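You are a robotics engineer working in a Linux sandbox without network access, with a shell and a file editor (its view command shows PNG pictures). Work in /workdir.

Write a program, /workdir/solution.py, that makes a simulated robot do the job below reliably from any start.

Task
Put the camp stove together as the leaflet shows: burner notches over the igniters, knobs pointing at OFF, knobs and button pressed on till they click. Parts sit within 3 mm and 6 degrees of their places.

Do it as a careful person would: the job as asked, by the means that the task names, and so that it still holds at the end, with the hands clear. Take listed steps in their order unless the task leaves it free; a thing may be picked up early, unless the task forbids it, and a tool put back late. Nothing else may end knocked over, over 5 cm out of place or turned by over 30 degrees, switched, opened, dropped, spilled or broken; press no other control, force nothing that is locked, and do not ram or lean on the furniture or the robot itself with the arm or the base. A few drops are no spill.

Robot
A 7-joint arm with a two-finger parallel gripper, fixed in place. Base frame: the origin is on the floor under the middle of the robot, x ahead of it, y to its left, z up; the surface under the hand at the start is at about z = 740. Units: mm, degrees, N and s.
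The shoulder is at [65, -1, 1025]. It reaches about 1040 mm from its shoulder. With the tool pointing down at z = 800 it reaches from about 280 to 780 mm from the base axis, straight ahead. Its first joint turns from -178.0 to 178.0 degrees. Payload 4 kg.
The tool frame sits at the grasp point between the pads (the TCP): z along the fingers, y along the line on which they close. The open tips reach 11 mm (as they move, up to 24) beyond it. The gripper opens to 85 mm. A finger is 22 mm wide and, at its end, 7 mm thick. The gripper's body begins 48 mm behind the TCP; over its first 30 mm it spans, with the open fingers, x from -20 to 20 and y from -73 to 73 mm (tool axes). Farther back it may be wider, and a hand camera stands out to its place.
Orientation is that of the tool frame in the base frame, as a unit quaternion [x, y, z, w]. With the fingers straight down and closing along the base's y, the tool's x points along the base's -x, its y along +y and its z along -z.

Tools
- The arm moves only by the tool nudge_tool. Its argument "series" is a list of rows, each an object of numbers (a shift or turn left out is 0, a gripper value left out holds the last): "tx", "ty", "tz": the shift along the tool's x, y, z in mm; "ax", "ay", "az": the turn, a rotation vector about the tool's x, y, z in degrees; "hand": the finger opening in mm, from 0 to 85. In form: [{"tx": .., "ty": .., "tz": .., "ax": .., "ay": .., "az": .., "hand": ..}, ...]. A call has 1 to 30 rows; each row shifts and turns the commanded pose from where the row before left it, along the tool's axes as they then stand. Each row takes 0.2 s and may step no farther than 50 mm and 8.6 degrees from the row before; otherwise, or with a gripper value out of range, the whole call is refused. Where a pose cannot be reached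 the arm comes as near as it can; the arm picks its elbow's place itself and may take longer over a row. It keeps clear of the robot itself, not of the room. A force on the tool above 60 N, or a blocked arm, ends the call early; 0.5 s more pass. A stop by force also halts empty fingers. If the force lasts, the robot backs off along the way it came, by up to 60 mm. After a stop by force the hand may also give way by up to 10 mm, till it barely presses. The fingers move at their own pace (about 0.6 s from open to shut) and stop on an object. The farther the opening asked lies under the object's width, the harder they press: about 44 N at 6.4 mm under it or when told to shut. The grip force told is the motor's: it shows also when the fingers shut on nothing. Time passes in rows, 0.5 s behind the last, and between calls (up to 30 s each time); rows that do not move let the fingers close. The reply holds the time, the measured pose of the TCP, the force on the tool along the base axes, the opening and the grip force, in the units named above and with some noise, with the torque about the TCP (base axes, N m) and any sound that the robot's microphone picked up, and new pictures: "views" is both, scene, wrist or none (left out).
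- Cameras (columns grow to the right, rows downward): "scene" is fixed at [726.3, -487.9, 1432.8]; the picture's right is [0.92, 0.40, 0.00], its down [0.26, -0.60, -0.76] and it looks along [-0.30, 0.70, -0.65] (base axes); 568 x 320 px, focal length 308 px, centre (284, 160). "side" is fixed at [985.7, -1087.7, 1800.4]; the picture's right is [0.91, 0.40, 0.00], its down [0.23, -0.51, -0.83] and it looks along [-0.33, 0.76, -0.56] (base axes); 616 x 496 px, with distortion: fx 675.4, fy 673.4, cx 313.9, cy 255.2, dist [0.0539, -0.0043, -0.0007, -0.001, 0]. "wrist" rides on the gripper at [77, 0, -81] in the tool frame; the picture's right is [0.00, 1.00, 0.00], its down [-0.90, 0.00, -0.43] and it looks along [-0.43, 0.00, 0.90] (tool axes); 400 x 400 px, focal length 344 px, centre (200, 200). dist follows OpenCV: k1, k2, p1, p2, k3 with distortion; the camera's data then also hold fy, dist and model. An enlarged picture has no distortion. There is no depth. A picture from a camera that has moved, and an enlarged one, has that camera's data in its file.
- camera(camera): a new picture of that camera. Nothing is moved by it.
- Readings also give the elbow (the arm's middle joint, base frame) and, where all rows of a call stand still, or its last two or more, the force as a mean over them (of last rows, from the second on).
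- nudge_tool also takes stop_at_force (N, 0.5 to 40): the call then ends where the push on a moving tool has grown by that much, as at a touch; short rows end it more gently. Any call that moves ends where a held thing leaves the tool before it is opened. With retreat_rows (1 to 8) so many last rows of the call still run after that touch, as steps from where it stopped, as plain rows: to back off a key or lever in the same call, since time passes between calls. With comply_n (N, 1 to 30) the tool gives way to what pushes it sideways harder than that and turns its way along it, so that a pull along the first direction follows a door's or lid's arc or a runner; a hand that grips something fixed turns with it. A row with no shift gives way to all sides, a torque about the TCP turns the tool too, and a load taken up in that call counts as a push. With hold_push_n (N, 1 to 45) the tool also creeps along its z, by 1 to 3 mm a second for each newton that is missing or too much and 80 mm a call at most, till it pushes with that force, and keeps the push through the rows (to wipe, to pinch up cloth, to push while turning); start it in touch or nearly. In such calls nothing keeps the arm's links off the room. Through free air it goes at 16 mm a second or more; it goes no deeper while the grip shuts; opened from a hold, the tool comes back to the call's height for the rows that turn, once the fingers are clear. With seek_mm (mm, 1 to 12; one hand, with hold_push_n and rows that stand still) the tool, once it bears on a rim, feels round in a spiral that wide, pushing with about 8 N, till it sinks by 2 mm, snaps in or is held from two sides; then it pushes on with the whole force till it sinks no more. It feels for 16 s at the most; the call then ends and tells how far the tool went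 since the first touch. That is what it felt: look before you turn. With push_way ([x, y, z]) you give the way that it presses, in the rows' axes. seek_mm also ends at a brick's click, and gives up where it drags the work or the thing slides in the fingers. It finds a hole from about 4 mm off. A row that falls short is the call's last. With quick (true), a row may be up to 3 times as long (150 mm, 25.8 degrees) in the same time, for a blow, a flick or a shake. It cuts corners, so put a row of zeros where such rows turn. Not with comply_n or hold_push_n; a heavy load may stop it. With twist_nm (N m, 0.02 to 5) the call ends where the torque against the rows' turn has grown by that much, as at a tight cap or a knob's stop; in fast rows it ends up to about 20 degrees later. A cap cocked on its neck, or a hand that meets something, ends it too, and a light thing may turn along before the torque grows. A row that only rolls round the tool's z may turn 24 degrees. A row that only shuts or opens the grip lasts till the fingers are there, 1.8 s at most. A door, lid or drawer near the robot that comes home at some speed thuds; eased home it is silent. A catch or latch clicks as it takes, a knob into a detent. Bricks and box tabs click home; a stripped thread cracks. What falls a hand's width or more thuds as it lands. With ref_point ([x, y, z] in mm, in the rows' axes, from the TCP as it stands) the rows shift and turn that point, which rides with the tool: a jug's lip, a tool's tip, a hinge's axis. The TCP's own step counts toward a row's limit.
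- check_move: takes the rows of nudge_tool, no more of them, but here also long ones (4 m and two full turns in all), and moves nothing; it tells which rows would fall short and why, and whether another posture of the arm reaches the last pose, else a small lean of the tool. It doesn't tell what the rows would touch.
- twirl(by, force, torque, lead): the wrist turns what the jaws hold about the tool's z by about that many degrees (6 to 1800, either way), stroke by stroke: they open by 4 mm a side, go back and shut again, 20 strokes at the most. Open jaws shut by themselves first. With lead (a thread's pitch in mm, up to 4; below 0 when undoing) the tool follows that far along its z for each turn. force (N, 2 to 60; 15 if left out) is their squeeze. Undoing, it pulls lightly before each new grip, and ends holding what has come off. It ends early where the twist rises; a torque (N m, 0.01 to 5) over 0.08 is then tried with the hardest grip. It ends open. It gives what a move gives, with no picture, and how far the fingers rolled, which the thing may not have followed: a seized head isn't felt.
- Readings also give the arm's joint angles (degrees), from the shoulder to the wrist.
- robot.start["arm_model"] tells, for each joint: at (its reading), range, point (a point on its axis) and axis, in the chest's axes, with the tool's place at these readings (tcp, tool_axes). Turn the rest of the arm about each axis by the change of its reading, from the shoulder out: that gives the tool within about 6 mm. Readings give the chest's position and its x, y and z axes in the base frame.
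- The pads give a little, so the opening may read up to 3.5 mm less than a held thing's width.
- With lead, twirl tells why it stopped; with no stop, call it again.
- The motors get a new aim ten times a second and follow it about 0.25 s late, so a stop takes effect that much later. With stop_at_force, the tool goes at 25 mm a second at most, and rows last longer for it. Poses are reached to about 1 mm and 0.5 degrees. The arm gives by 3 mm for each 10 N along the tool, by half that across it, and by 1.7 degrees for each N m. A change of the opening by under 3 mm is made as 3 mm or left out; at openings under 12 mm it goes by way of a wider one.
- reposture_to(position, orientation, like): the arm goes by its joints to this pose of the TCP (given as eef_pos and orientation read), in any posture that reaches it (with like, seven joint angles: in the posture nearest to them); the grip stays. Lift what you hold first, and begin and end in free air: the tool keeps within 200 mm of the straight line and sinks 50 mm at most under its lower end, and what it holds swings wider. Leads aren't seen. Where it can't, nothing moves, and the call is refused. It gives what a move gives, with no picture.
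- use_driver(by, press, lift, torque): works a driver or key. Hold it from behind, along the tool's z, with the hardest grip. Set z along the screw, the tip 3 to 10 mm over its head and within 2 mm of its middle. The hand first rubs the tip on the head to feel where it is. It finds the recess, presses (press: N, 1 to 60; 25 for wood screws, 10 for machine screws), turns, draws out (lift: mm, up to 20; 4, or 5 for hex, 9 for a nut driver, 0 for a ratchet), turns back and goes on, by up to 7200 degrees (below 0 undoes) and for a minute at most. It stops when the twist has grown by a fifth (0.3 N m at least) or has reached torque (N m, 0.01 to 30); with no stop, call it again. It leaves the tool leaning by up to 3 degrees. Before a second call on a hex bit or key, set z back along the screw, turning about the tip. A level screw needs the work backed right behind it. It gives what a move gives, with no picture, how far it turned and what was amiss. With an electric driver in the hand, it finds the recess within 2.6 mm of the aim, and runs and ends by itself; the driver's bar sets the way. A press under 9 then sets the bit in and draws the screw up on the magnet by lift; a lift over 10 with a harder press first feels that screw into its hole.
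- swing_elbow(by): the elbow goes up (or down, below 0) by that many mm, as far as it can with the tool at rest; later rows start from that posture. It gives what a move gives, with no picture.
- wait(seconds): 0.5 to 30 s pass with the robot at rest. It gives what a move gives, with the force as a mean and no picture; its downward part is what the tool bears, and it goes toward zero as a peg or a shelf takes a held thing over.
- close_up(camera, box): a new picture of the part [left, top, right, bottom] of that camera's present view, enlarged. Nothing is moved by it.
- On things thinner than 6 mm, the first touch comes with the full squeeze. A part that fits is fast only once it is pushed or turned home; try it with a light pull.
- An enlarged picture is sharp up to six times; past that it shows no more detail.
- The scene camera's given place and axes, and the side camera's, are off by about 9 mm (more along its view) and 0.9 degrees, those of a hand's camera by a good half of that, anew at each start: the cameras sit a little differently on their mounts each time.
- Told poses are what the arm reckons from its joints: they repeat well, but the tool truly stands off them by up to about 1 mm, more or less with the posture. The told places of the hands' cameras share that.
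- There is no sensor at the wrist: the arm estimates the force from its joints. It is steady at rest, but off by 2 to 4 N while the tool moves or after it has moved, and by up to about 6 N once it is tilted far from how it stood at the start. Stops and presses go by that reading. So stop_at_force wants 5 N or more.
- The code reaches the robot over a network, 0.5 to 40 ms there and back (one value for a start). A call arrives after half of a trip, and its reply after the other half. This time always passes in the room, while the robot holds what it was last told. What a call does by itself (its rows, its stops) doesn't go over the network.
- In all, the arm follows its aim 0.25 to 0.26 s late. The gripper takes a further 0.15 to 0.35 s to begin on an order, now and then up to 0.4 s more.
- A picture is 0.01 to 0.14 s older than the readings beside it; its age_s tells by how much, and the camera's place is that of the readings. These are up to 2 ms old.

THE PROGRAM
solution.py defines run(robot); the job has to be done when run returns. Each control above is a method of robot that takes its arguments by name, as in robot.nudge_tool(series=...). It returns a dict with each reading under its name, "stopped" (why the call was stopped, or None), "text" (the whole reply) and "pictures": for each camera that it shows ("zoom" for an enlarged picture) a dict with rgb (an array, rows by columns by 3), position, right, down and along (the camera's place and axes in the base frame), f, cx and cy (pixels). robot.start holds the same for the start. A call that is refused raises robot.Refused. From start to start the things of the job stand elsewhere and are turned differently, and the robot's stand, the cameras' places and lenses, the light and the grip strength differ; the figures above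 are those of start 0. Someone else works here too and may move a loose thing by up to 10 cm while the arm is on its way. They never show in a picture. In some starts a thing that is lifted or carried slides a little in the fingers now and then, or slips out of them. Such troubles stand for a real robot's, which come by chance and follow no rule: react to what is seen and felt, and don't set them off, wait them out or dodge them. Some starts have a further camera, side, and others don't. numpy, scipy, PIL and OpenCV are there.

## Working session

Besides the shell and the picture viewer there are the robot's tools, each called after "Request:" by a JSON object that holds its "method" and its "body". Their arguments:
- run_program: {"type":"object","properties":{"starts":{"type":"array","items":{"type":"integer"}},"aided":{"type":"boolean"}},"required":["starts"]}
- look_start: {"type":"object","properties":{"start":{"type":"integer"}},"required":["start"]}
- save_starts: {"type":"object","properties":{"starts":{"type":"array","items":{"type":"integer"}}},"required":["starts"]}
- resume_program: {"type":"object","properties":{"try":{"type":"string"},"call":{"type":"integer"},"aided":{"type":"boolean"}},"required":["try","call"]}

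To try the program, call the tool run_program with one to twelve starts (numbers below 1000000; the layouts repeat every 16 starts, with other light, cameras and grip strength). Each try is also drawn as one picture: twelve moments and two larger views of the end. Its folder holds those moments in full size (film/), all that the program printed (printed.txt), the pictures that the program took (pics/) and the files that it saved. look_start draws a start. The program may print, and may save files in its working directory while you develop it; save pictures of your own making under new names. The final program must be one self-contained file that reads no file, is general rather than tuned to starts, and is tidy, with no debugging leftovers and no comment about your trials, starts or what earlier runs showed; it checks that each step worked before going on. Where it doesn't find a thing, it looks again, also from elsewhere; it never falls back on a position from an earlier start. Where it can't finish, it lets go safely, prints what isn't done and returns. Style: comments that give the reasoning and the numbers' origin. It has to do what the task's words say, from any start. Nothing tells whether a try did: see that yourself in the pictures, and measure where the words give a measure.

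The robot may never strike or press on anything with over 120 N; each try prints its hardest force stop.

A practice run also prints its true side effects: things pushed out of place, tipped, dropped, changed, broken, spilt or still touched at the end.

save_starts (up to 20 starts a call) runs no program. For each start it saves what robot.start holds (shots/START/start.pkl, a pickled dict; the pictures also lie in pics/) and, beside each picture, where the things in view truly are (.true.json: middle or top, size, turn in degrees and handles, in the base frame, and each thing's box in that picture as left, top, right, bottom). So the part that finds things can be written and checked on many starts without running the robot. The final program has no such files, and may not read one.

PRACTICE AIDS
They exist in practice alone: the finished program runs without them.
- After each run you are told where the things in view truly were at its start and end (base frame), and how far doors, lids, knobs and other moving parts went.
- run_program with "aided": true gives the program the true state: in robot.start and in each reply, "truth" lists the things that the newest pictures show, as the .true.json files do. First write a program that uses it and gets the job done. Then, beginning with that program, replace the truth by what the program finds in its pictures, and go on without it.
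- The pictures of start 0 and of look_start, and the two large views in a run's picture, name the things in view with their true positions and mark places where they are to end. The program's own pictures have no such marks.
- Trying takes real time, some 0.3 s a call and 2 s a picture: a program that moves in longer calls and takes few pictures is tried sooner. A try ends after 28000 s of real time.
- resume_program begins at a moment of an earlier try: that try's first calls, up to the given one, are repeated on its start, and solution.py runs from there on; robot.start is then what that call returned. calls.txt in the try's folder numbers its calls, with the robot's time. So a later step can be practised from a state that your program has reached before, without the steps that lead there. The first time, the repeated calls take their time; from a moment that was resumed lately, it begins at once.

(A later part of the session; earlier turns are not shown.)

```bash
cd /workdir && wc -l src/*.py dev/*.py && cat src/1_shapes.py
```

```text
   456 src/1_shapes.py
   362 src/2_vision.py
   165 src/3_arm.py
   326 src/4_scene.py
   140 src/5_plan.py
   353 src/6_job.py
    52 dev/ba.py
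    36 dev/ba_parts.py
    40 dev/ba_parts2.py
    45 dev/ba_parts3.py
    36 dev/ba_stove.py
    35 dev/ba_stove2.py
    62 dev/base.py
   111 dev/dbg.py
    31 dev/det.py
    13 dev/det2.py
    83 dev/drops.py
    22 dev/e1.py
    25 dev/e2.py
    48 dev/e3.py
    32 dev/e4.py
    26 dev/fall.py
    15 dev/fall2.py
    17 dev/fall3.py
    12 dev/fall4.py
    49 dev/inject.py
    45 dev/lib.py
    14 dev/mont.py
    33 dev/off.py
     1 dev/only_knobs.py
     5 dev/only_prepare.py
    24 dev/plan.py
    22 dev/plan2.py
    18 dev/q1.py
     6 dev/q10.py
     9 dev/q11.py
     5 dev/q12.py
    15 dev/q2.py
    24 dev/q3.py
     8 dev/q4.py
    16 dev/q5.py
    17 dev/q6.py
    14 dev/q7.py
    14 dev/q8.py
    19 dev/q9.py
     6 dev/score.py
    45 dev/stray.py
    19 dev/t_survey.py
    40 dev/teeth.py
    10 dev/w1.py
  3021 total
"""Put the camp stove together in the order of its leaflet.

Drip bowls, burner heads, flame caps, pan supports, knobs, igniter button.

Everything is found by laying edge models of the stove and its parts over pictures of the
hand camera. A held part and its seat are measured from one and the same pose just above
the seat, so that errors of the arm and of the camera's mount cancel. Each part is felt
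home by force and looked at again before the next one is fetched.

Units are mm, degrees, N and s. Poses are 4 x 4 matrices in the robot's base frame.
"""
import copy
import dataclasses
import functools
import heapq
import itertools
import re

import cv2
import numpy as np
from scipy.optimize import least_squares
from scipy.spatial.transform import Rotation


class Trouble(Exception):
    """A step did not work out; the message says what was seen or felt."""


# ---------------------------------------------------------------------------- geometry

UP = np.array([0.0, 0.0, 1.0])
inv = np.linalg.inv
norm = np.linalg.norm


def frame(place=(0, 0, 0), turn=(0, 0, 0)):
    """A pose from a place and a rotation vector."""
    pose = np.eye(4)
    pose[:3, :3] = cv2.Rodrigues(np.radians(np.asarray(turn, float)))[0]
    pose[:3, 3] = place
    return pose


def level(place=(0, 0, 0), yaw=0.0):
    return frame(place, (0, 0, yaw))


def pointing_down(place, yaw, tilt=0.0):
    """A tool pose with x towards yaw; a tilt swings the fingers to the camera's side."""
    return level(place, yaw) @ np.diag([1.0, -1, -1, 1]) @ frame(turn=(0, tilt, 0))


def shifted(pose, by):
    return frame(by) @ pose


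def carry(pose, points):
    """Points of a pose's own frame, in the frame that the pose is given in."""
    return np.asarray(points, float) @ pose[:3, :3].T + pose[:3, 3]


def turn_of(pose):
    return np.degrees(Rotation.from_matrix(pose[:3, :3]).as_rotvec())


def azimuth(vector):
    return np.degrees(np.arctan2(vector[1], vector[0]))


def yaw_of(pose):
    return azimuth(pose[:, 0])


def tilt_of(pose):
    return np.degrees(np.arccos(np.clip(pose[2, 2], -1, 1)))


def wrap(angle, period=360.0):
    return (angle + period / 2) % period - period / 2


def steps(span, step):
    """Offsets from -span to span that include zero."""
    count = int(round(span / step))
    return np.arange(-count, count + 1) * step


def grid(*axes):
    return np.array(list(itertools.product(*axes)), float)


# ------------------------------------------------------------------------------ shapes

# An edge shows from everywhere, only where its outer side faces the eye (the foot of a
# wall), or only where it faces away (a rounded edge, which is sharp as an outline alone).
# A part that has toppled also shows the edges under it and the outline of its round wall.
ALWAYS, FACING, AWAY, UNDER, OUTLINE = range(5)


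class Shape:
    """The edges that a thing shows, and upright tubes and boxes that fill its body."""

    def __init__(self, spacing=1.5):
        self.spacing = spacing
        self.points = np.zeros((0, 3))
        self.tangents = np.zeros((0, 3))
        self.sides = np.zeros(0, int)
        self.tubes = []
        self.boxes = []

    def _add(self, points, tangents, side):
        self.points = np.vstack([self.points, points])
        self.tangents = np.vstack([self.tangents, tangents])
        self.sides = np.append(self.sides, np.full(len(points), side))

    def circle(self, radius, z, side=ALWAYS, at=(0, 0), count=None):
        count = count or max(16, int(2 * np.pi * radius / self.spacing))
        angle = (np.arange(count) + 0.5) * 2 * np.pi / count
        cos, sin = np.cos(angle), np.sin(angle)
        points = np.column_stack([at[0] + radius * cos, at[1] + radius * sin, 0 * cos + z])
        self._add(points, np.column_stack([-sin, cos, 0 * cos]), side)

    def line(self, start, end, side=ALWAYS, spacing=None):
        """A straight edge; its outer side is on the right, seen from above."""
        start, way = np.array(start, float), np.subtract(end, start)
        count = max(2, int(norm(way) / (spacing or self.spacing)))
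        along = (np.arange(count)[:, None] + 0.5) / count
        self._add(start + along * way, np.tile(way / norm(way), (count, 1)), side)

    def rectangle(self, x0, x1, half, z, side=ALWAYS, yaw=0.0, corner=0.0, spacing=None):
        """A level rectangle along x, turned by yaw, without its rounded corners."""
        corners = carry(level(yaw=yaw),
                        [(x0, -half, z), (x1, -half, z), (x1, half, z), (x0, half, z)])
        for start, end in zip(corners, np.roll(corners, -1, 0)):
            cut = corner * (end - start) / norm(end - start)
            self.line(start + cut, end - cut, side, spacing)

    def wall(self, radius, z0, z1):
        for yaw in range(0, 360, 12):
            self.line(*carry(level(yaw=yaw), [(radius, 0, z0), (radius, 0, z1)]), OUTLINE)

    def tube(self, inner, outer, z0, z1, at=(0, 0)):
        self.tubes.append((np.array(at, float), inner, outer, z0, z1))

    def box(self, low, high, yaw=0.0):
        pose = level(yaw=yaw) @ frame(np.add(low, high) / 2)
        self.boxes.append((inv(pose), np.abs(np.subtract(high, low)) / 2))

    def shown(self, eye):
        """The indices of the edge points that show from eye, unless a body hides them."""
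        rays = eye - self.points
        facing = (np.cross(self.tangents, UP) * rays).sum(1) >= 0
        below, aslant = rays[:, 2] < 0, norm(rays[:, :2], axis=1)
        # Of a wall's lines, 12 degrees apart, the one that the ray grazes is its outline.
        grazed = (np.abs((self.points * rays)[:, :2].sum(1))
                  < np.sin(np.radians(6.5)) * aslant * norm(self.points[:, :2], axis=1))
        return np.flatnonzero(np.choose(self.sides, [
            True, facing | below, facing == below, below, grazed & (aslant > 1.5 * rays[:, 2])]))

    def round_part(self):
        """The same shape with only those edges that stay the same when it turns on its axis."""
        other = copy.copy(self)
        keep = np.abs((self.points * self.tangents)[:, :2].sum(1)) < 1e-6
        other.points, other.tangents = self.points[keep], self.tangents[keep]
        other.sides = self.sides[keep]
        return other

    def hides(self, eye, points):
        """Which of the points lie behind or in the body, seen from eye."""
        skin = 0.2  # keeps an edge from being hidden by the very body it lies on
        hidden = np.zeros(len(points), bool)
        ray = eye - points + 1e-9
        for at, inner, outer, z0, z1 in self.tubes:
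            ends = (np.array([[z0 + skin], [z1 - skin]]) - points[:, 2]) / ray[:, 2]
            first, last = np.clip(np.sort(ends, 0), 0, 1)
            start, way = points[:, :2] - at, ray[:, :2]
            nearest = np.clip(-(start * way).sum(1) / (way * way).sum(1), first, last)
            radii = [norm(start + t[:, None] * way, axis=1) for t in (nearest, first, last)]
            hidden |= ((last > first) & (radii[0] < outer - skin)
                       & (np.maximum(radii[1], radii[2]) > inner + skin))
        for into, half in self.boxes:
            start, way = carry(into, points), ray @ into[:3, :3].T
            ends = np.sort([(skin - half - start) / way, (half - skin - start) / way], 0)
            hidden |= np.maximum(ends[0].max(1), 0) < np.minimum(ends[1].min(1), 1)
        return hidden

    def distance(self, points):
        """The least distance of the points from the body; below zero inside it."""
        excesses = [np.abs(carry(into, points)) - half for into, half in self.boxes]
        for at, inner, outer, z0, z1 in self.tubes:
            radius, z = norm(points[:, :2] - at, axis=1), points[:, 2]
            beside = np.maximum(radius - outer, inner - radius) if inner else radius - outer
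            excesses.append(np.column_stack([beside, np.maximum(z - z1, z0 - z)]))
        return min((norm(np.maximum(e, 0), axis=1) + np.minimum(e.max(1), 0)).min()
                   for e in excesses)


TABLE_Z = 740.0  # as the task tells it

# The kit's dimensions were triangulated with the hand camera, to about 0.2 mm. A thing's
# origin is the middle of its underside. The stove's x runs along its front towards the
# small burner and its y to its back, which is where the OFF marks lie from the stems.
STOVE_HALF = np.array([210.0, 135.0])
STOVE_TOP, WELL_FLOOR = 70.0, 50.0
STEM_FOOT, STEM_TOP = 73.0, 83.5
LARGE, SMALL = (-103.0, 35.0), (103.0, 35.0)
LEFT_STEM, MIDDLE_STEM, RIGHT_STEM = (-103.0, -98.0), (0.0, -98.0), (103.0, -98.0)
LEG_RADIUS = 86.0
DIAGONALS = (45, 135, 225, 315)


def stove_shape():
    shape = Shape(3.0)
    shape.rectangle(-STOVE_HALF[0], STOVE_HALF[0], STOVE_HALF[1], STOVE_TOP, spacing=7)
    shape.box((*-STOVE_HALF, 0), (*STOVE_HALF, WELL_FLOOR))
    shape.box((-7, 135, 20), (7, 152, 50))  # gas inlet
    # The top leaves a square free round each burner, which a tube narrows to the well.
    for x0, y0, x1, y1 in ((-210, -135, 210, -25), (-210, 95, 210, 135), (-210, -26, -163, 96),
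                           (-43, -26, 43, 96), (163, -26, 210, 96)):
        shape.box((x0, y0, 0), (x1, y1, STOVE_TOP))
    for burner, well, pedestal in ((LARGE, 60.1, 22.0), (SMALL, 50.1, 15.0)):
        shape.tube(well, 88, 0, STOVE_TOP, burner)
        shape.tube(0, pedestal, 0, STOVE_TOP, burner)
        shape.circle(well, STOVE_TOP, at=burner)
        shape.circle(pedestal, STOVE_TOP, at=burner, count=48)
        shape.circle(8.25, 81.3, at=burner, count=24)  # the jet and its chamfer
        shape.circle(10.0, 79.4, at=burner, count=24)
        shape.tube(0, 10.0, STOVE_TOP, 79.4, burner)
        shape.tube(0, 8.25, 79.0, 81.3, burner)
        igniter = (burner[0], burner[1] - pedestal - 4)
        shape.circle(2.25, 77.3, at=igniter, count=8)
        shape.tube(0, 2.25, 0, 77.3, igniter)
        for yaw in DIAGONALS:
            socket = burner + level(yaw=yaw)[:2, 0] * LEG_RADIUS
            shape.circle(8.45, 77.0, at=socket, count=24)
            shape.circle(8.45, STOVE_TOP, FACING, at=socket, count=24)
            shape.circle(4.75, 77.0, at=socket)
            shape.tube(4.75, 8.45, STOVE_TOP, 77.0, socket)
    for stem in (LEFT_STEM, MIDDLE_STEM, RIGHT_STEM):
        shape.circle(7.85, STEM_FOOT, at=stem, count=36)
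        shape.circle(2.3, STEM_TOP, at=stem, count=12)
        shape.circle(3.5, STEM_FOOT, FACING, at=stem)
        shape.tube(0, 3.5, STEM_FOOT, STEM_TOP - 1.2, stem)
    return shape


def bowl_shape(rim, hole):
    """A floor with a hole, a cone, a flat flange and an upright lip 2.5 mm thick."""
    shape = Shape(3.0)
    for radius, z in ((rim, 26.7), (rim - 2.5, 26.7), (rim - 11.5, 18.7), (rim - 16.6, 2.7),
                      (hole, 2.7)):
        shape.circle(radius, z)
    shape.circle(rim - 2.5, 18.9, AWAY)
    for radius, z in ((rim, 16.5), (rim - 14, 0), (hole, 0)):
        shape.circle(radius, z, UNDER)
    shape.tube(rim - 2.5, rim, 16.5, 26.7)
    shape.tube(rim - 11.5, rim, 16.5, 18.7)
    shape.tube(rim - 14, rim - 10, 2.7, 11)
    shape.tube(hole, rim - 14, 0, 2.7)
    return shape


def head_shape(radius):
    """A toothed ring with a chamfered boss; the notch, 7.1 mm wide, lies towards -y."""
    shape, boss, half = Shape(), radius - 7.25, 3.55
    shape.circle(radius, 0, FACING)
    shape.circle(boss, 14, FACING)
    shape.circle(boss, 18.5)
    shape.circle(boss - 1.5, 20)
    shape.circle(10.6, 20)
    shape.circle(10.6, 0, UNDER)
    shape.wall(radius, 0, 14)
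    back, mouth = -radius + 6.8, -np.sqrt(radius ** 2 - half ** 2)
    for x in (-half, half):
        shape.line((x, back, 14), (x, mouth, 14), spacing=0.3)
    shape.line((-half, back, 14), (half, back, 14), spacing=0.6)
    shape.tube(10.6, boss, 0, 18.5)
    shape.tube(10.6, boss - 1.5, 18, 20)
    shape.tube(10.6, radius, 0, 14)
    return shape


def puck_shape(radius, height, chamfer, hollow):
    """A flame cap or the button: a cylinder with a chamfered top and a hollow under it."""
    shape = Shape(radius / 16)
    shape.circle(radius, 0, FACING)
    shape.circle(radius, height - chamfer)
    shape.circle(radius - chamfer, height)
    shape.circle(hollow, 0, UNDER)
    shape.wall(radius, 0, height - chamfer)
    shape.tube(0, radius, 0, height - chamfer)
    shape.tube(0, radius - chamfer, 0, height)
    return shape


def button_shape():
    shape = puck_shape(10, 18, 2, 4.8)
    shape.circle(10, 10.85, FACING)  # a seam
    return shape


def support_shape():
    """A ring on four legs, each with a prong on top that points inwards."""
    shape = Shape(4.0)
    shape.circle(89.4, 22.0)
    shape.circle(82.4, 22.5)
    shape.circle(89.4, 16, FACING)
    shape.circle(82.4, 16, AWAY)
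    shape.tube(82.4, 89.4, 16, 22.5)
    for yaw in DIAGONALS:
        leg = level(yaw=yaw)[:2, 0] * LEG_RADIUS
        shape.rectangle(34.3, 88.6, 2.75, 40.2, AWAY, yaw, 1.0, spacing=1.5)
        shape.rectangle(34.3, 81.0, 2.75, 30.6, FACING, yaw, 1.0, spacing=1.5)
        shape.circle(3.9, 1.2, FACING, at=leg)
        shape.box((34.3, -2.75, 30.6), (88.6, 2.75, 40.2), yaw)
        shape.tube(0, 3.9, 1.2, 32, leg)
    return shape


def knob_shape():
    """A disc with a bar across it; the white pointer on the bar lies towards +y."""
    shape = Shape(1.2)
    shape.circle(18.8, 0.2, FACING)
    shape.circle(18.8, 11.5)
    shape.circle(17.6, 12.7)
    shape.circle(4.8, 0, UNDER, count=72)
    shape.wall(18.8, 0, 11.5)
    shape.rectangle(-17.6, 17.6, 5.75, 26.3, AWAY, 90, 2.0)
    shape.rectangle(3.1, 18.1, 1.5, 27.5, ALWAYS, 90, 0.2, spacing=0.6)
    shape.tube(0, 18.8, 0, 11.5)
    shape.tube(0, 17.6, 11, 12.7)
    shape.box((-5.75, -17.6, 12), (5.75, 17.6, 26.3))
    return shape


STOVE = stove_shape()

# The hand camera as the robot tells it; its true mount is measured at the start.
CAMERA_TILT = 25.48
CAMERA = frame((76.8, 0, -80.5), (0, -CAMERA_TILT, 0)) @ level(yaw=90)
PAD_HALF = 11.0


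def tip_depth(opening):
    """How far the fingertips reach beyond the TCP, as felt by touching a table."""
    return np.interp(opening, (0, 12, 25, 45, 60, 70, 85), (23.4, 24, 23.4, 21.1, 18.5, 16, 10.7))


@functools.lru_cache(None)
def hand_shape(opening):
    """Boxes round fingers, links, camera and wrist; its points cover their faces."""
    shape, half, tip = Shape(), opening / 2, tip_depth(opening)
    blocks = [((-20, -73, -110), (20, 73, -52)), ((-58, -18, -120), (-35, 18, -80)),
              ((-48, -48, -360), (48, 48, -95))]
    for side in (-1, 1):
        blocks += [((-PAD_HALF, side * half, tip - 16), (PAD_HALF, side * (half + 7.5), tip)),
                   ((-12, side * half, tip - 40), (12, side * (half + 12), tip - 16)),
                   ((-20, side * half, -52), (20, side * (half + 31), tip - 38))]
    for low, high in blocks:
        shape.box(low, high)
    blocks += [((60, -22, -110), (102, 22, -76)), ((40, -45, -175), (92, 45, -120))]
    for low, high in blocks:
        apart = 6 + (tip - high[2]) / 6  # closest near the fingertips
        points = grid(*(np.linspace(a, b, int(abs(b - a) / apart) + 2) for a, b in zip(low, high)))
        shape.points = np.vstack([shape.points, points[((points == low) | (points == high)).any(1)]])
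    return shape


@dataclasses.dataclass(eq=False)
class Kind:
    """What is known of one sort of part."""
    name: str
    shape: Shape
    radius: float
    height: float
    rings: list  # (radius, z) of the circles by which it is spotted from afar
    period: int  # the turn after which it looks the same again; 0 for a round part
    look: str  # 'dark', 'red' or 'metal'
    width: float  # the thickness that the fingers take
    band: tuple  # the heights between which they take it
    grips: list  # (x, y, yaw, cost): where they take it, and the direction of the tool's x
    seat_z: float  # the height of its underside when it is home
    lead: float  # how far above that it first meets the stove
    clicks: bool = False

    @property
    def size(self):
        """The radius of the ball that holds it."""
        return np.hypot(self.radius, self.height / 2)

    @property
    def yaws(self):
        """The turns in which it is tried against a picture."""
        return np.linspace(0, self.period, 36 if self.period else 1, endpoint=False)


ALL_ROUND = range(0, 360, 15)


def grips_at(radius, directions, turns, cost=0.0):
    """Grips at a radius, with the tool's x turned from the outward direction."""
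    return [(*level(yaw=direction)[:2, 0] * radius, direction + turn, cost)
            for direction in directions for turn in turns]


def bowl_kind(name, rim, hole):
    # Wider than the gripper, so it is held by its lip, right down to the flange. The
    # flange's underside, 16.5 mm up, comes to lie on the stove's top.
    return Kind(name, bowl_shape(rim, hole), rim, 26.7,
                rings=[(rim - 1.2, 27), (rim - 11.5, 20), (rim - 16.6, 3), (hole, 3)],
                period=0, look='metal', width=2.5, band=(19.3, 26.7),
                grips=grips_at(rim - 1.25, ALL_ROUND, (-90, 90)), seat_z=STOVE_TOP - 16.5, lead=28)


def head_kind(name, radius):
    # If it can be done, the notch stays 35 degrees off the pads and on the camera's side.
    turns = range(-55, 56, 10)
    grips = (grips_at(0, [-90], turns) + grips_at(0, [90], turns, cost=3)
             + grips_at(0, [0, 180], range(-25, 26, 10), cost=12))
    return Kind(name, head_shape(radius), radius, 20,
                rings=[(radius - 1, 14), (radius - 8, 20), (10.6, 20)],
                period=360, look='metal', width=2 * radius, band=(2.5, 14),
                grips=grips, seat_z=STOVE_TOP, lead=11.3)


def cap_kind(name, radius):
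    # Its recess goes over the head's boss, 6 mm high.
    return Kind(name, puck_shape(radius, 11, 1.5, radius - 7.15), radius, 11, rings=[(radius, 10)],
                period=0, look='dark', width=2 * radius, band=(1.8, 9.5),
                grips=grips_at(0, ALL_ROUND, [0]), seat_z=STOVE_TOP + 14, lead=6)


LARGE_BOWL = bowl_kind('large drip bowl', 67.3, 32.9)
SMALL_BOWL = bowl_kind('small drip bowl', 57.3, 25.9)
LARGE_HEAD = head_kind('large burner head', 29.0)
SMALL_HEAD = head_kind('small burner head', 22.0)
LARGE_CAP = cap_kind('large flame cap', 29.5)
SMALL_CAP = cap_kind('small flame cap', 22.5)
# Held by a prong's inner end, which is nearest to its centre of weight.
SUPPORT = Kind('pan support', support_shape(), 90, 41, rings=[(89.4, 20), (82.4, 20)],
               period=90, look='dark', width=5.5, band=(28.0, 40.2),
               grips=grips_at(48, DIAGONALS, (0, 180)), seat_z=STOVE_TOP, lead=7)
# Held by its disc, which leaves the hand's yaw free; the bar passes between the fingers.
KNOB = Kind('knob', knob_shape(), 18.8, 27.5, rings=[(18.6, 10)],
            period=360, look='dark', width=37.6, band=(2.5, 11.5),
            grips=grips_at(0, ALL_ROUND, [0]), seat_z=STEM_FOOT, lead=10.5, clicks=True)
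BUTTON = Kind('igniter button', button_shape(), 10, 18, rings=[(10, 14)],
              period=0, look='red', width=20.0, band=(4.0, 16),
              grips=grips_at(0, ALL_ROUND, [0]), seat_z=STEM_FOOT, lead=10.5, clicks=True)

# The leaflet's steps 2 to 7. Every part goes on unturned in the stove's frame, which puts
# the notches over the igniters, the legs into the sockets and the pointers at OFF.
STEPS = [(LARGE_BOWL, LARGE), (SMALL_BOWL, SMALL), (LARGE_HEAD, LARGE), (SMALL_HEAD, SMALL),
         (LARGE_CAP, LARGE), (SMALL_CAP, SMALL), (SUPPORT, LARGE), (SUPPORT, SMALL),
         (KNOB, LEFT_STEM), (KNOB, RIGHT_STEM), (BUTTON, MIDDLE_STEM)]
KINDS = list(dict.fromkeys(kind for kind, _ in STEPS))
```

```bash
cd /workdir && cat src/2_vision.py
```

```text
# ------------------------------------------------------------------------------ vision

def sample(image, pixels):
    """The image's values at an array of (column, row) pairs with two leading axes."""
    pixels = np.clip(pixels, -1e4, 1e4).astype(np.float32)
    return cv2.remap(image, pixels[..., 0], pixels[..., 1], cv2.INTER_LINEAR)


def edge_field(image, valid=None):
    """Thinned edges as (cos, sin) of twice their normal's angle, and the grain's slope.

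    Doubling the angle makes the sense of the contrast irrelevant, and an edge counts
    about one as soon as it stands out of the grain, so that light hardly matters.
    """
    dx, dy = cv2.Sobel(image, -1, 1, 0) / 8, cv2.Sobel(image, -1, 0, 1) / 8
    xx, yy, xy = (dx * dx).sum(2), (dy * dy).sum(2), (dx * dy).sum(2)
    slope = np.sqrt(xx + yy)
    valid = np.ones(slope.shape, bool) if valid is None else valid
    grain = max(0.0015, float(np.median(slope[valid]))) if valid.any() else 1.0
    angle = 0.5 * np.arctan2(2 * xy, xx - yy)
    across = np.dstack([np.cos(angle), np.sin(angle)])
    pixels = np.dstack(np.meshgrid(np.arange(slope.shape[1]), np.arange(slope.shape[0])))
    ridge = valid & (slope >= sample(slope, pixels + across))
    ridge &= slope > sample(slope, pixels - across)
    weight = ridge / (xx + yy + (3 * grain) ** 2)
    return (np.dstack([xx - yy, 2 * xy]) * weight[..., None]).astype(np.float32), grain


def spread(field, sigma):
    """An edge field widened to sigma pixels, with a lone edge still counting one."""
    wide = cv2.GaussianBlur(field, (0, 0), sigma) * np.float32(np.sqrt(2 * np.pi) * sigma)
    return wide / np.maximum(1, norm(wide, axis=2, keepdims=True))


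class Picture:
    """One picture with its camera. mount corrects the told camera; opening is the hand's."""

    def __init__(self, data, mount=np.eye(4), opening=None):
        self.rgb = np.ascontiguousarray(data['rgb'])
        axes = np.column_stack([data['right'], data['down'], data['along']])
        self.told = frame(data['position'], np.degrees(Rotation.from_matrix(axes).as_rotvec()))
        self.mount = mount
        self.focal = data['f']
        self.middle = np.array([data['cx'], data['cy']]) - 0.5
        self.size = np.array(self.rgb.shape[1::-1])
        # The square root evens out the contrast of edges in the light and in the shade.
        self.image = cv2.GaussianBlur(np.sqrt(self.rgb.astype(np.float32) / 255), (0, 0), 0.8)
        self.field, self.grain = edge_field(self.image)
        self.tool = self.told @ inv(CAMERA)
        self.hand = [] if opening is None else [(hand_shape(round(opening)), self.tool)]

    @property
    def camera(self):
        return self.told @ self.mount

    def project(self, points, camera=None):
        """Pixels of points. The side camera's slight distortion is left out."""
        seen = carry(inv(self.camera if camera is None else camera), points)
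        return seen[..., :2] / np.maximum(seen[..., 2:], 1.0) * self.focal + self.middle

    def inside(self, pixels):
        return ((pixels > 3) & (pixels < self.size - 4)).all(-1)

    def scale(self, points):
        """Pixels per mm at the points."""
        return self.focal / np.median(carry(inv(self.camera), points)[..., 2])

    def ground(self, z):
        """Where the picture's middle lies on the level z."""
        eye, along = self.camera[:3, 3], self.camera[:3, 2]
        return eye + along * (z - eye[2]) / along[2]

    def unhidden(self, points, bodies):
        eye, clear = self.camera[:3, 3], self.inside(self.project(points))
        for shape, pose in list(bodies) + self.hand:
            into = inv(pose)
            clear[clear] = ~shape.hides(carry(into, eye), carry(into, points[clear]))
        return clear

    def edges(self, shape, pose, bodies):
        """The shape's edge points that show here: which they are, and their normals."""
        points, tangents = carry(pose, shape.points), shape.tangents @ pose[:3, :3].T
        which = shape.shown(carry(inv(pose), self.camera[:3, 3]))
        which = which[self.unhidden(points[which], [(shape, pose)] + list(bodies))]
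        way = self.project(points[which] + 0.1 * tangents[which]) - self.project(points[which])
        return which, way[:, ::-1] * [1, -1] / (norm(way, axis=1, keepdims=True) + 1e-12)

    def nearest_edges(self, pixels, normals, window):
        """How far along each normal, within window pixels, an edge lies; nan if none."""
        offsets = steps(window + 1.5, 0.5)
        lines = pixels[:, None] + offsets[:, None] * normals[:, None]
        beside = 1.2 * normals[:, None, ::-1] * [1, -1]
        left, middle, right = (sample(self.image, lines + k * beside) for k in (-1, 0, 1))
        profile = (left + middle + right) / 3
        slope = norm(profile[:, 2:] - profile[:, :-2], axis=2)
        before, here, after = slope[:, :-2], slope[:, 1:-1], slope[:, 2:]
        askew = norm(right - left, axis=2)[:, 2:-2] / 2.4
        offsets = offsets[2:-2]
        peak = (here >= before) & (here > after) & (here > 2 * self.grain) & (askew < 0.6 * here)
        merit = peak * np.minimum(here, 12 * self.grain) * np.exp(-(offsets / window) ** 2)
        best = np.arange(len(pixels)), merit.argmax(1)
        bend = np.minimum(before[best] - 2 * here[best] + after[best], -1e-9)
        found = offsets[best[1]] + 0.25 * (before[best] - after[best]) / bend
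        return np.where(merit[best] > 0, found, np.nan)

    def from_above(self, image, centre, half, z, cell):
        """An image laid on the level z round centre: the map, its points, where it holds."""
        xs, ys = np.meshgrid(centre[0] + steps(half, cell), centre[1] + steps(half, cell))
        points = np.dstack([xs, ys, 0 * xs + z])
        pixels = self.project(points)
        return sample(image, pixels), points, self.inside(pixels)

    def plan_edges(self, z, cell, bodies, masked=None):
        """The edge field and the points of what shows on the level z, past bodies and a mask."""
        centre = self.ground(TABLE_Z)
        half = min(300.0, 0.62 * self.size[0] / self.scale(centre[None]))
        plan, points, valid = self.from_above(self.image, centre, half, z, cell)
        coarse = points[::5, ::5]
        clear = self.unhidden(coarse.reshape(-1, 3), bodies).reshape(coarse.shape[:2])
        valid &= cv2.resize(clear.astype(np.uint8), valid.shape) > 0
        if masked is not None:
            valid &= self.from_above(masked, centre, half, z, cell)[0] == 0
        return edge_field(plan, valid)[0], points


def rank_poses(shape, guesses, shifts, picture, bodies, tolerance, most=500):
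    """(score, pose) with the best of the shifts for each guess, best first.

    The score is the share of the shown edge points (so many at most) that have a like edge
    within tolerance mm.
    """
    field = spread(picture.field, max(0.8, tolerance * picture.scale(guesses[0][None, :3, 3])))
    ranked = []
    for guess in guesses:
        which, normals = picture.edges(shape, guess, bodies)
        if len(which) < 12:
            ranked.append((0.0, guess))
            continue
        some = slice(None, None, 1 + len(which) // most)
        points, (nx, ny) = carry(guess, shape.points[which[some]]), normals[some].T
        found = sample(field, picture.project(points + shifts[:, None]))
        scores = (found[..., 0] * (nx * nx - ny * ny) + found[..., 1] * 2 * nx * ny).mean(1)
        ranked.append((scores.max(), shifted(guess, shifts[scores.argmax()])))
    return sorted(ranked, key=lambda entry: -entry[0])


class Fit:
    """A fitted pose, the share of the edges that were found, and the pose's spread."""

    def __init__(self, pose, quality=0.0, spread=np.full(6, np.inf)):
        self.pose, self.quality, self.spread = pose, quality, spread


# As the task tells, the hand camera is about 5 mm and 0.5 degrees off, more along its view.
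MOUNT_DOUBT = (5, 5, 10, 0.5, 0.5, 0.5)
STANDING = (5, 5, 0.01, 0.01, 0.01, 5)  # the doubt of a thing that stands on a known level,
FREE = (5, 5, 3, 4, 4, 5)  # of one that may be a little raised or tilted,
ANYHOW = (8, 8, 15, 15, 15, 15)  # and of one that has fallen


def refine(shape, pose, pictures, bodies, doubt, windows=(1.0, 0.6, 0.35, 0.35), expected=None,
           axes=np.eye(4), mount_too=False):
    """Pull a shape's edges on to those of the pictures, by robust least squares.

    The pose stays near expected (else near itself) as far as doubt says: three shifts and
    three turns, about axes that are given in the shape's frame. windows are the search
    widths in mm, round by round. With mount_too the pictures' mount is fitted as well.
    """
    expected = pose if expected is None else expected
    doubt = np.concatenate([doubt, MOUNT_DOUBT if mount_too else []])
    mount = pictures[0].mount
    away = inv(expected @ axes) @ pose @ axes
    state = np.concatenate([away[:3, 3], turn_of(away), mount[:3, 3], turn_of(mount)])
    state = state[:len(doubt)]

    def placed(values):
        thing = expected @ axes @ frame(values[:3], values[3:6]) @ inv(axes)
        return thing, frame(values[6:9], values[9:]) if mount_too else mount

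    for window in windows:
        pose, mount = placed(state)
        probes = [placed(state + 1e-3 * unit) for unit in np.eye(len(state))]
        rows, shown, matched = [], 0, 0
        for picture in pictures:
            picture.mount = mount
            which, normals = picture.edges(shape, pose, bodies)
            if len(which) < 12:
                continue
            points = shape.points[which]
            pixels, scale = picture.project(carry(pose, points)), picture.scale(carry(pose, points))
            reach = max(1.5, window * scale)
            gaps = picture.nearest_edges(pixels, normals, reach)
            slopes = [((picture.project(carry(thing, points), picture.told @ other) - pixels)
                       * normals).sum(1) / 1e-3 for thing, other in probes]
            # Errors along an edge go together, so a picture counts as 60 points at most.
            noise = max(0.35, 0.06 * scale)
            trust = np.full(len(gaps), min(1.0, 60 / len(gaps)) / noise ** 2)
            softness = np.full(len(gaps), max(noise, 0.3 * reach))
            rows.append(np.column_stack([gaps, trust, softness] + slopes)[~np.isnan(gaps)])
            shown += len(gaps)
            matched += (np.abs(gaps) < max(0.9, 0.25 * scale)).sum()
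        if shown < 12:
            return Fit(pose)
        rows, change = np.vstack(rows), np.zeros(len(state))
        (gaps, trust, softness), slopes = rows[:, :3].T, rows[:, 3:]
        for _ in range(6):
            weighted = slopes.T * trust / (1 + ((gaps - slopes @ change) / softness) ** 2)
            normal = weighted @ slopes + np.diag(doubt ** -2.0)
            change = np.linalg.solve(normal, weighted @ gaps - state / doubt ** 2)
        state = state + change
    pose, mount = placed(state)
    for picture in pictures:
        picture.mount = mount
    return Fit(pose, matched / shown, np.sqrt(np.diag(inv(normal)))[:6])


def peaks(scores, count, apart):
    """The indices of a map's highest values, at least apart cells from each other."""
    scores = scores.astype(np.float32)
    for _ in range(count):
        row, column = np.unravel_index(scores.argmax(), scores.shape)
        yield row, column
        cv2.circle(scores, (int(column), int(row)), int(apart), -1e9, -1)


def green_plates(picture, centre, half, z, cell):
    """(score, pose) of the places where a green plate of the stove's size shows."""
    red, green, blue = cv2.GaussianBlur(picture.rgb.astype(np.float32) + 4, (0, 0), 1).T
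    # The enamel has half as much green again as red; table and wall have less than red.
    greenness = np.clip((np.log(green / np.maximum(red, 0.9 * blue)).T - 0.03) / 0.15, 0, 1)
    plan, points, _ = picture.from_above(greenness, centre, half, z + STOVE_TOP, cell)
    patch = np.dstack(np.meshgrid(steps(290, cell), steps(290, cell)))
    yaws, maps = np.arange(0, 180, 3), []
    for yaw in yaws:
        beyond = (np.abs(patch @ level(yaw=yaw)[:2, :2]) - STOVE_HALF).max(2)
        plate, border = beyond < 0, (beyond >= 0) & (beyond < 40)
        kernel = plate / plate.sum() - border / border.sum()
        maps.append(cv2.filter2D(plan, -1, kernel, borderType=cv2.BORDER_CONSTANT))
    best, which = np.max(maps, 0), np.argmax(maps, 0)
    return [(best[at], level((*points[at][:2], z), yaws[which[at]]))
            for at in peaks(best, 2, 300 / cell) if best[at] > 0.2]


def spot_rings(picture, bodies):
    """(score, kind, place) wherever the circles of a part that stands on the table show."""
    cell = 1.0

    @functools.lru_cache(None)
    def field_at(height):
        field, points = picture.plan_edges(TABLE_Z + height, cell, bodies)
        return spread(field, 1.2), points

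    spots = []
    for kind in KINDS:
        scores = 0
        for radius, height in kind.rings:
            field, points = field_at(height)
            x, y = np.meshgrid(steps(radius + 2, cell), steps(radius + 2, cell))
            ring = np.maximum(0, 1 - np.abs(np.hypot(x, y) - radius) / cell)
            angle = 2 * np.arctan2(y, x)
            for channel, wave in enumerate((np.cos(angle), np.sin(angle))):
                scores += cv2.filter2D(field[..., channel], -1, ring * wave / ring.sum(),
                                       borderType=cv2.BORDER_CONSTANT) / len(kind.rings)
        spots += [(float(scores[at]), kind, np.array([*points[at][:2], TABLE_Z]))
                  for at in peaks(scores, 3, kind.radius / cell) if scores[at] > 0.4]
    return spots


def has_look(picture, kind, place):
    """Whether the colour at a place is a kind's, measured against what lies round it."""
    angles = np.radians(np.arange(0, 360, 10))
    circle = np.column_stack([np.cos(angles), np.sin(angles), 0 * angles])

    def colour(radii, z):
        pixels = picture.project(np.vstack([place + r * circle + z * UP for r in radii]))
        pixels = pixels[picture.inside(pixels)]
        return np.median(sample(picture.image, pixels[None])[0], 0) ** 2 if len(pixels) else 1

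    hollow = kind.width < kind.radius / 4
    radii = [kind.radius - 4] if hollow else [0.5 * kind.radius, 0.75 * kind.radius]
    tone = colour(radii, kind.rings[0][1]) / colour([kind.radius + 12, kind.radius + 18], 0)
    tone = tone * np.ones(3)
    # Black parts have 0.2 to 0.6 of the table's brightness and bare metal 0.8 or more.
    if kind.look == 'red':
        return tone[0] > 1.25 * tone[1]
    return tone.mean() < 0.7 if kind.look == 'dark' else tone.mean() > 0.55


def search(shape, guesses, picture, bodies, span, turn):
    """The best (score, pose) within span mm and turn degrees of the guesses, coarse to fine."""
    reach = norm(shape.points[:, :2], axis=1).max()
    while True:
        step = max(0.6, span / 8)
        turn_step = np.degrees(1.3 * step / reach)
        poses = [guess @ level(yaw=yaw) for guess in guesses for yaw in steps(turn, turn_step)]
        shifts = grid(steps(span, step), steps(span, step), [0])
        ranked = rank_poses(shape, poses, shifts, picture, bodies, 0.7 * step)
        if step < 1.3:
            return ranked[0]
        guesses, span, turn = [ranked[0][1]], 2 * step, min(turn, 1.5 * turn_step)


def strays(picture, kind, z, bodies):
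    """Places on the level z with edges all round, at a kind's size, that no body explains."""
    known, cell = np.zeros(picture.size[::-1], np.uint8), max(1.0, kind.size / 40)
    for shape, pose in bodies:
        which, _ = picture.edges(shape, pose, bodies)
        for pixel in picture.project(carry(pose, shape.points[which])):
            cv2.circle(known, pixel.round().astype(int).tolist(), 3, 1, -1)
    field, points = picture.plan_edges(z, cell, [], known)
    field, sides = spread(field, 0.08 * kind.size / cell + 0.5), []
    x, y = np.meshgrid(steps(1.1 * kind.size, cell), steps(1.1 * kind.size, cell))
    for angle in np.radians(np.arange(0, 360, 30)):
        out, radius = x * np.cos(angle) + y * np.sin(angle), np.hypot(x, y)
        sector = (out > np.maximum(0.6 * kind.radius, 0.93 * radius)) & (radius < 1.1 * kind.size)
        across = field @ np.float32([np.cos(2 * angle), np.sin(2 * angle)])
        sides.append(cv2.dilate(across, sector.astype(np.uint8)))
    scores = cv2.GaussianBlur(np.clip(sides, 0, 1).mean(0), (0, 0), 0.1 * kind.size / cell)
    # A closed outline scores about 1, a disc on edge 0.7, and a corner or a shadow less.
    return [points[at] for at in peaks(scores, 3, kind.size / cell) if scores[at] > 0.68]


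def fit_anyhow(kind, picture, place):
    """Fits, best first, of a part that lies anyhow on table or stove, in the line to place."""
    rings, eye = kind.shape.round_part(), picture.camera[:3, 3]
    ray, centred = (place - eye) / (place - eye)[2], frame(-UP * kind.height / 2)
    lowest = eye + ray * (TABLE_Z + kind.height / 2 - eye[2])
    tolerance, apart = min(2.5, kind.size / 22), 15 if kind.radius < 40 else 12
    guesses = [level(lowest, heading) @ frame(turn=(0, tilt, 0)) @ centred
               for tilt in range(0, 181, apart) for heading in
               np.linspace(0, 360, 2 + int(360 * np.sin(np.radians(tilt)) / apart))[1:]]
    aside = steps(2 + kind.size / 4, 1.3 * tolerance)
    shifts = grid(aside, aside, np.linspace(0, 90, 5 if kind.radius < 40 else 7))
    shifts[:, :2] += shifts[:, 2:] * ray[:2]
    # The round edges give a rough tilt. Most things come to rest flat, so that is tried first.
    ranked = rank_poses(rings, guesses, shifts, picture, [], tolerance, most=100)
    ranked.sort(key=lambda entry: -entry[0] - 0.1 * (abs(entry[1][2, 2]) > 0.999))
    windows, unlike, fits = np.geomspace(2 * tolerance, 0.5, 4), [], []
    for _, pose in ranked:
        if len(unlike) < 10 and all(pose[:, 2] @ other < 0.93 for other in unlike):
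            unlike.append(pose[:, 2])
            pose = refine(rings, pose, [picture], [], ANYHOW, windows).pose
            # The other edges tell the turn about the axis, and then the tilt more closely.
            for turns in (grid([0], [0], kind.yaws), grid(steps(16, 4), steps(16, 4), [0])):
                turned = [pose @ inv(centred) @ frame(turn=turn) @ centred for turn in turns]
                near = grid(steps(tolerance, tolerance), steps(tolerance, tolerance), [0])
                _, pose = rank_poses(kind.shape, turned, near, picture, [], min(1.2, tolerance))[0]
            fits.append(refine(kind.shape, pose, [picture], [], ANYHOW, windows))
    return sorted(fits, key=lambda fit: -fit.quality)


def fit_in_views(shape, pose, first, second, bodies):
    """A pose that one picture gave, with its depth taken from a second one."""
    ray = pose[:3, 3] - first.camera[:3, 3]
    _, pose = rank_poses(shape, [pose], np.outer(steps(30, 1.5), ray / norm(ray)), second, [], 1.2)[0]
    fit = refine(shape, pose, [first, second], bodies, ANYHOW, (2.5, 1.5, 1.2, 0.8, 0.8))
    # The told poses of the hand are up to 1 mm off, which each picture is allowed for.
    singly = [refine(shape, fit.pose, [picture], bodies, [1.0] * 6, (1, 0.6, 0.4))
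              for picture in (first, second)]
    return Fit(fit.pose, np.mean([single.quality for single in singly]))
```

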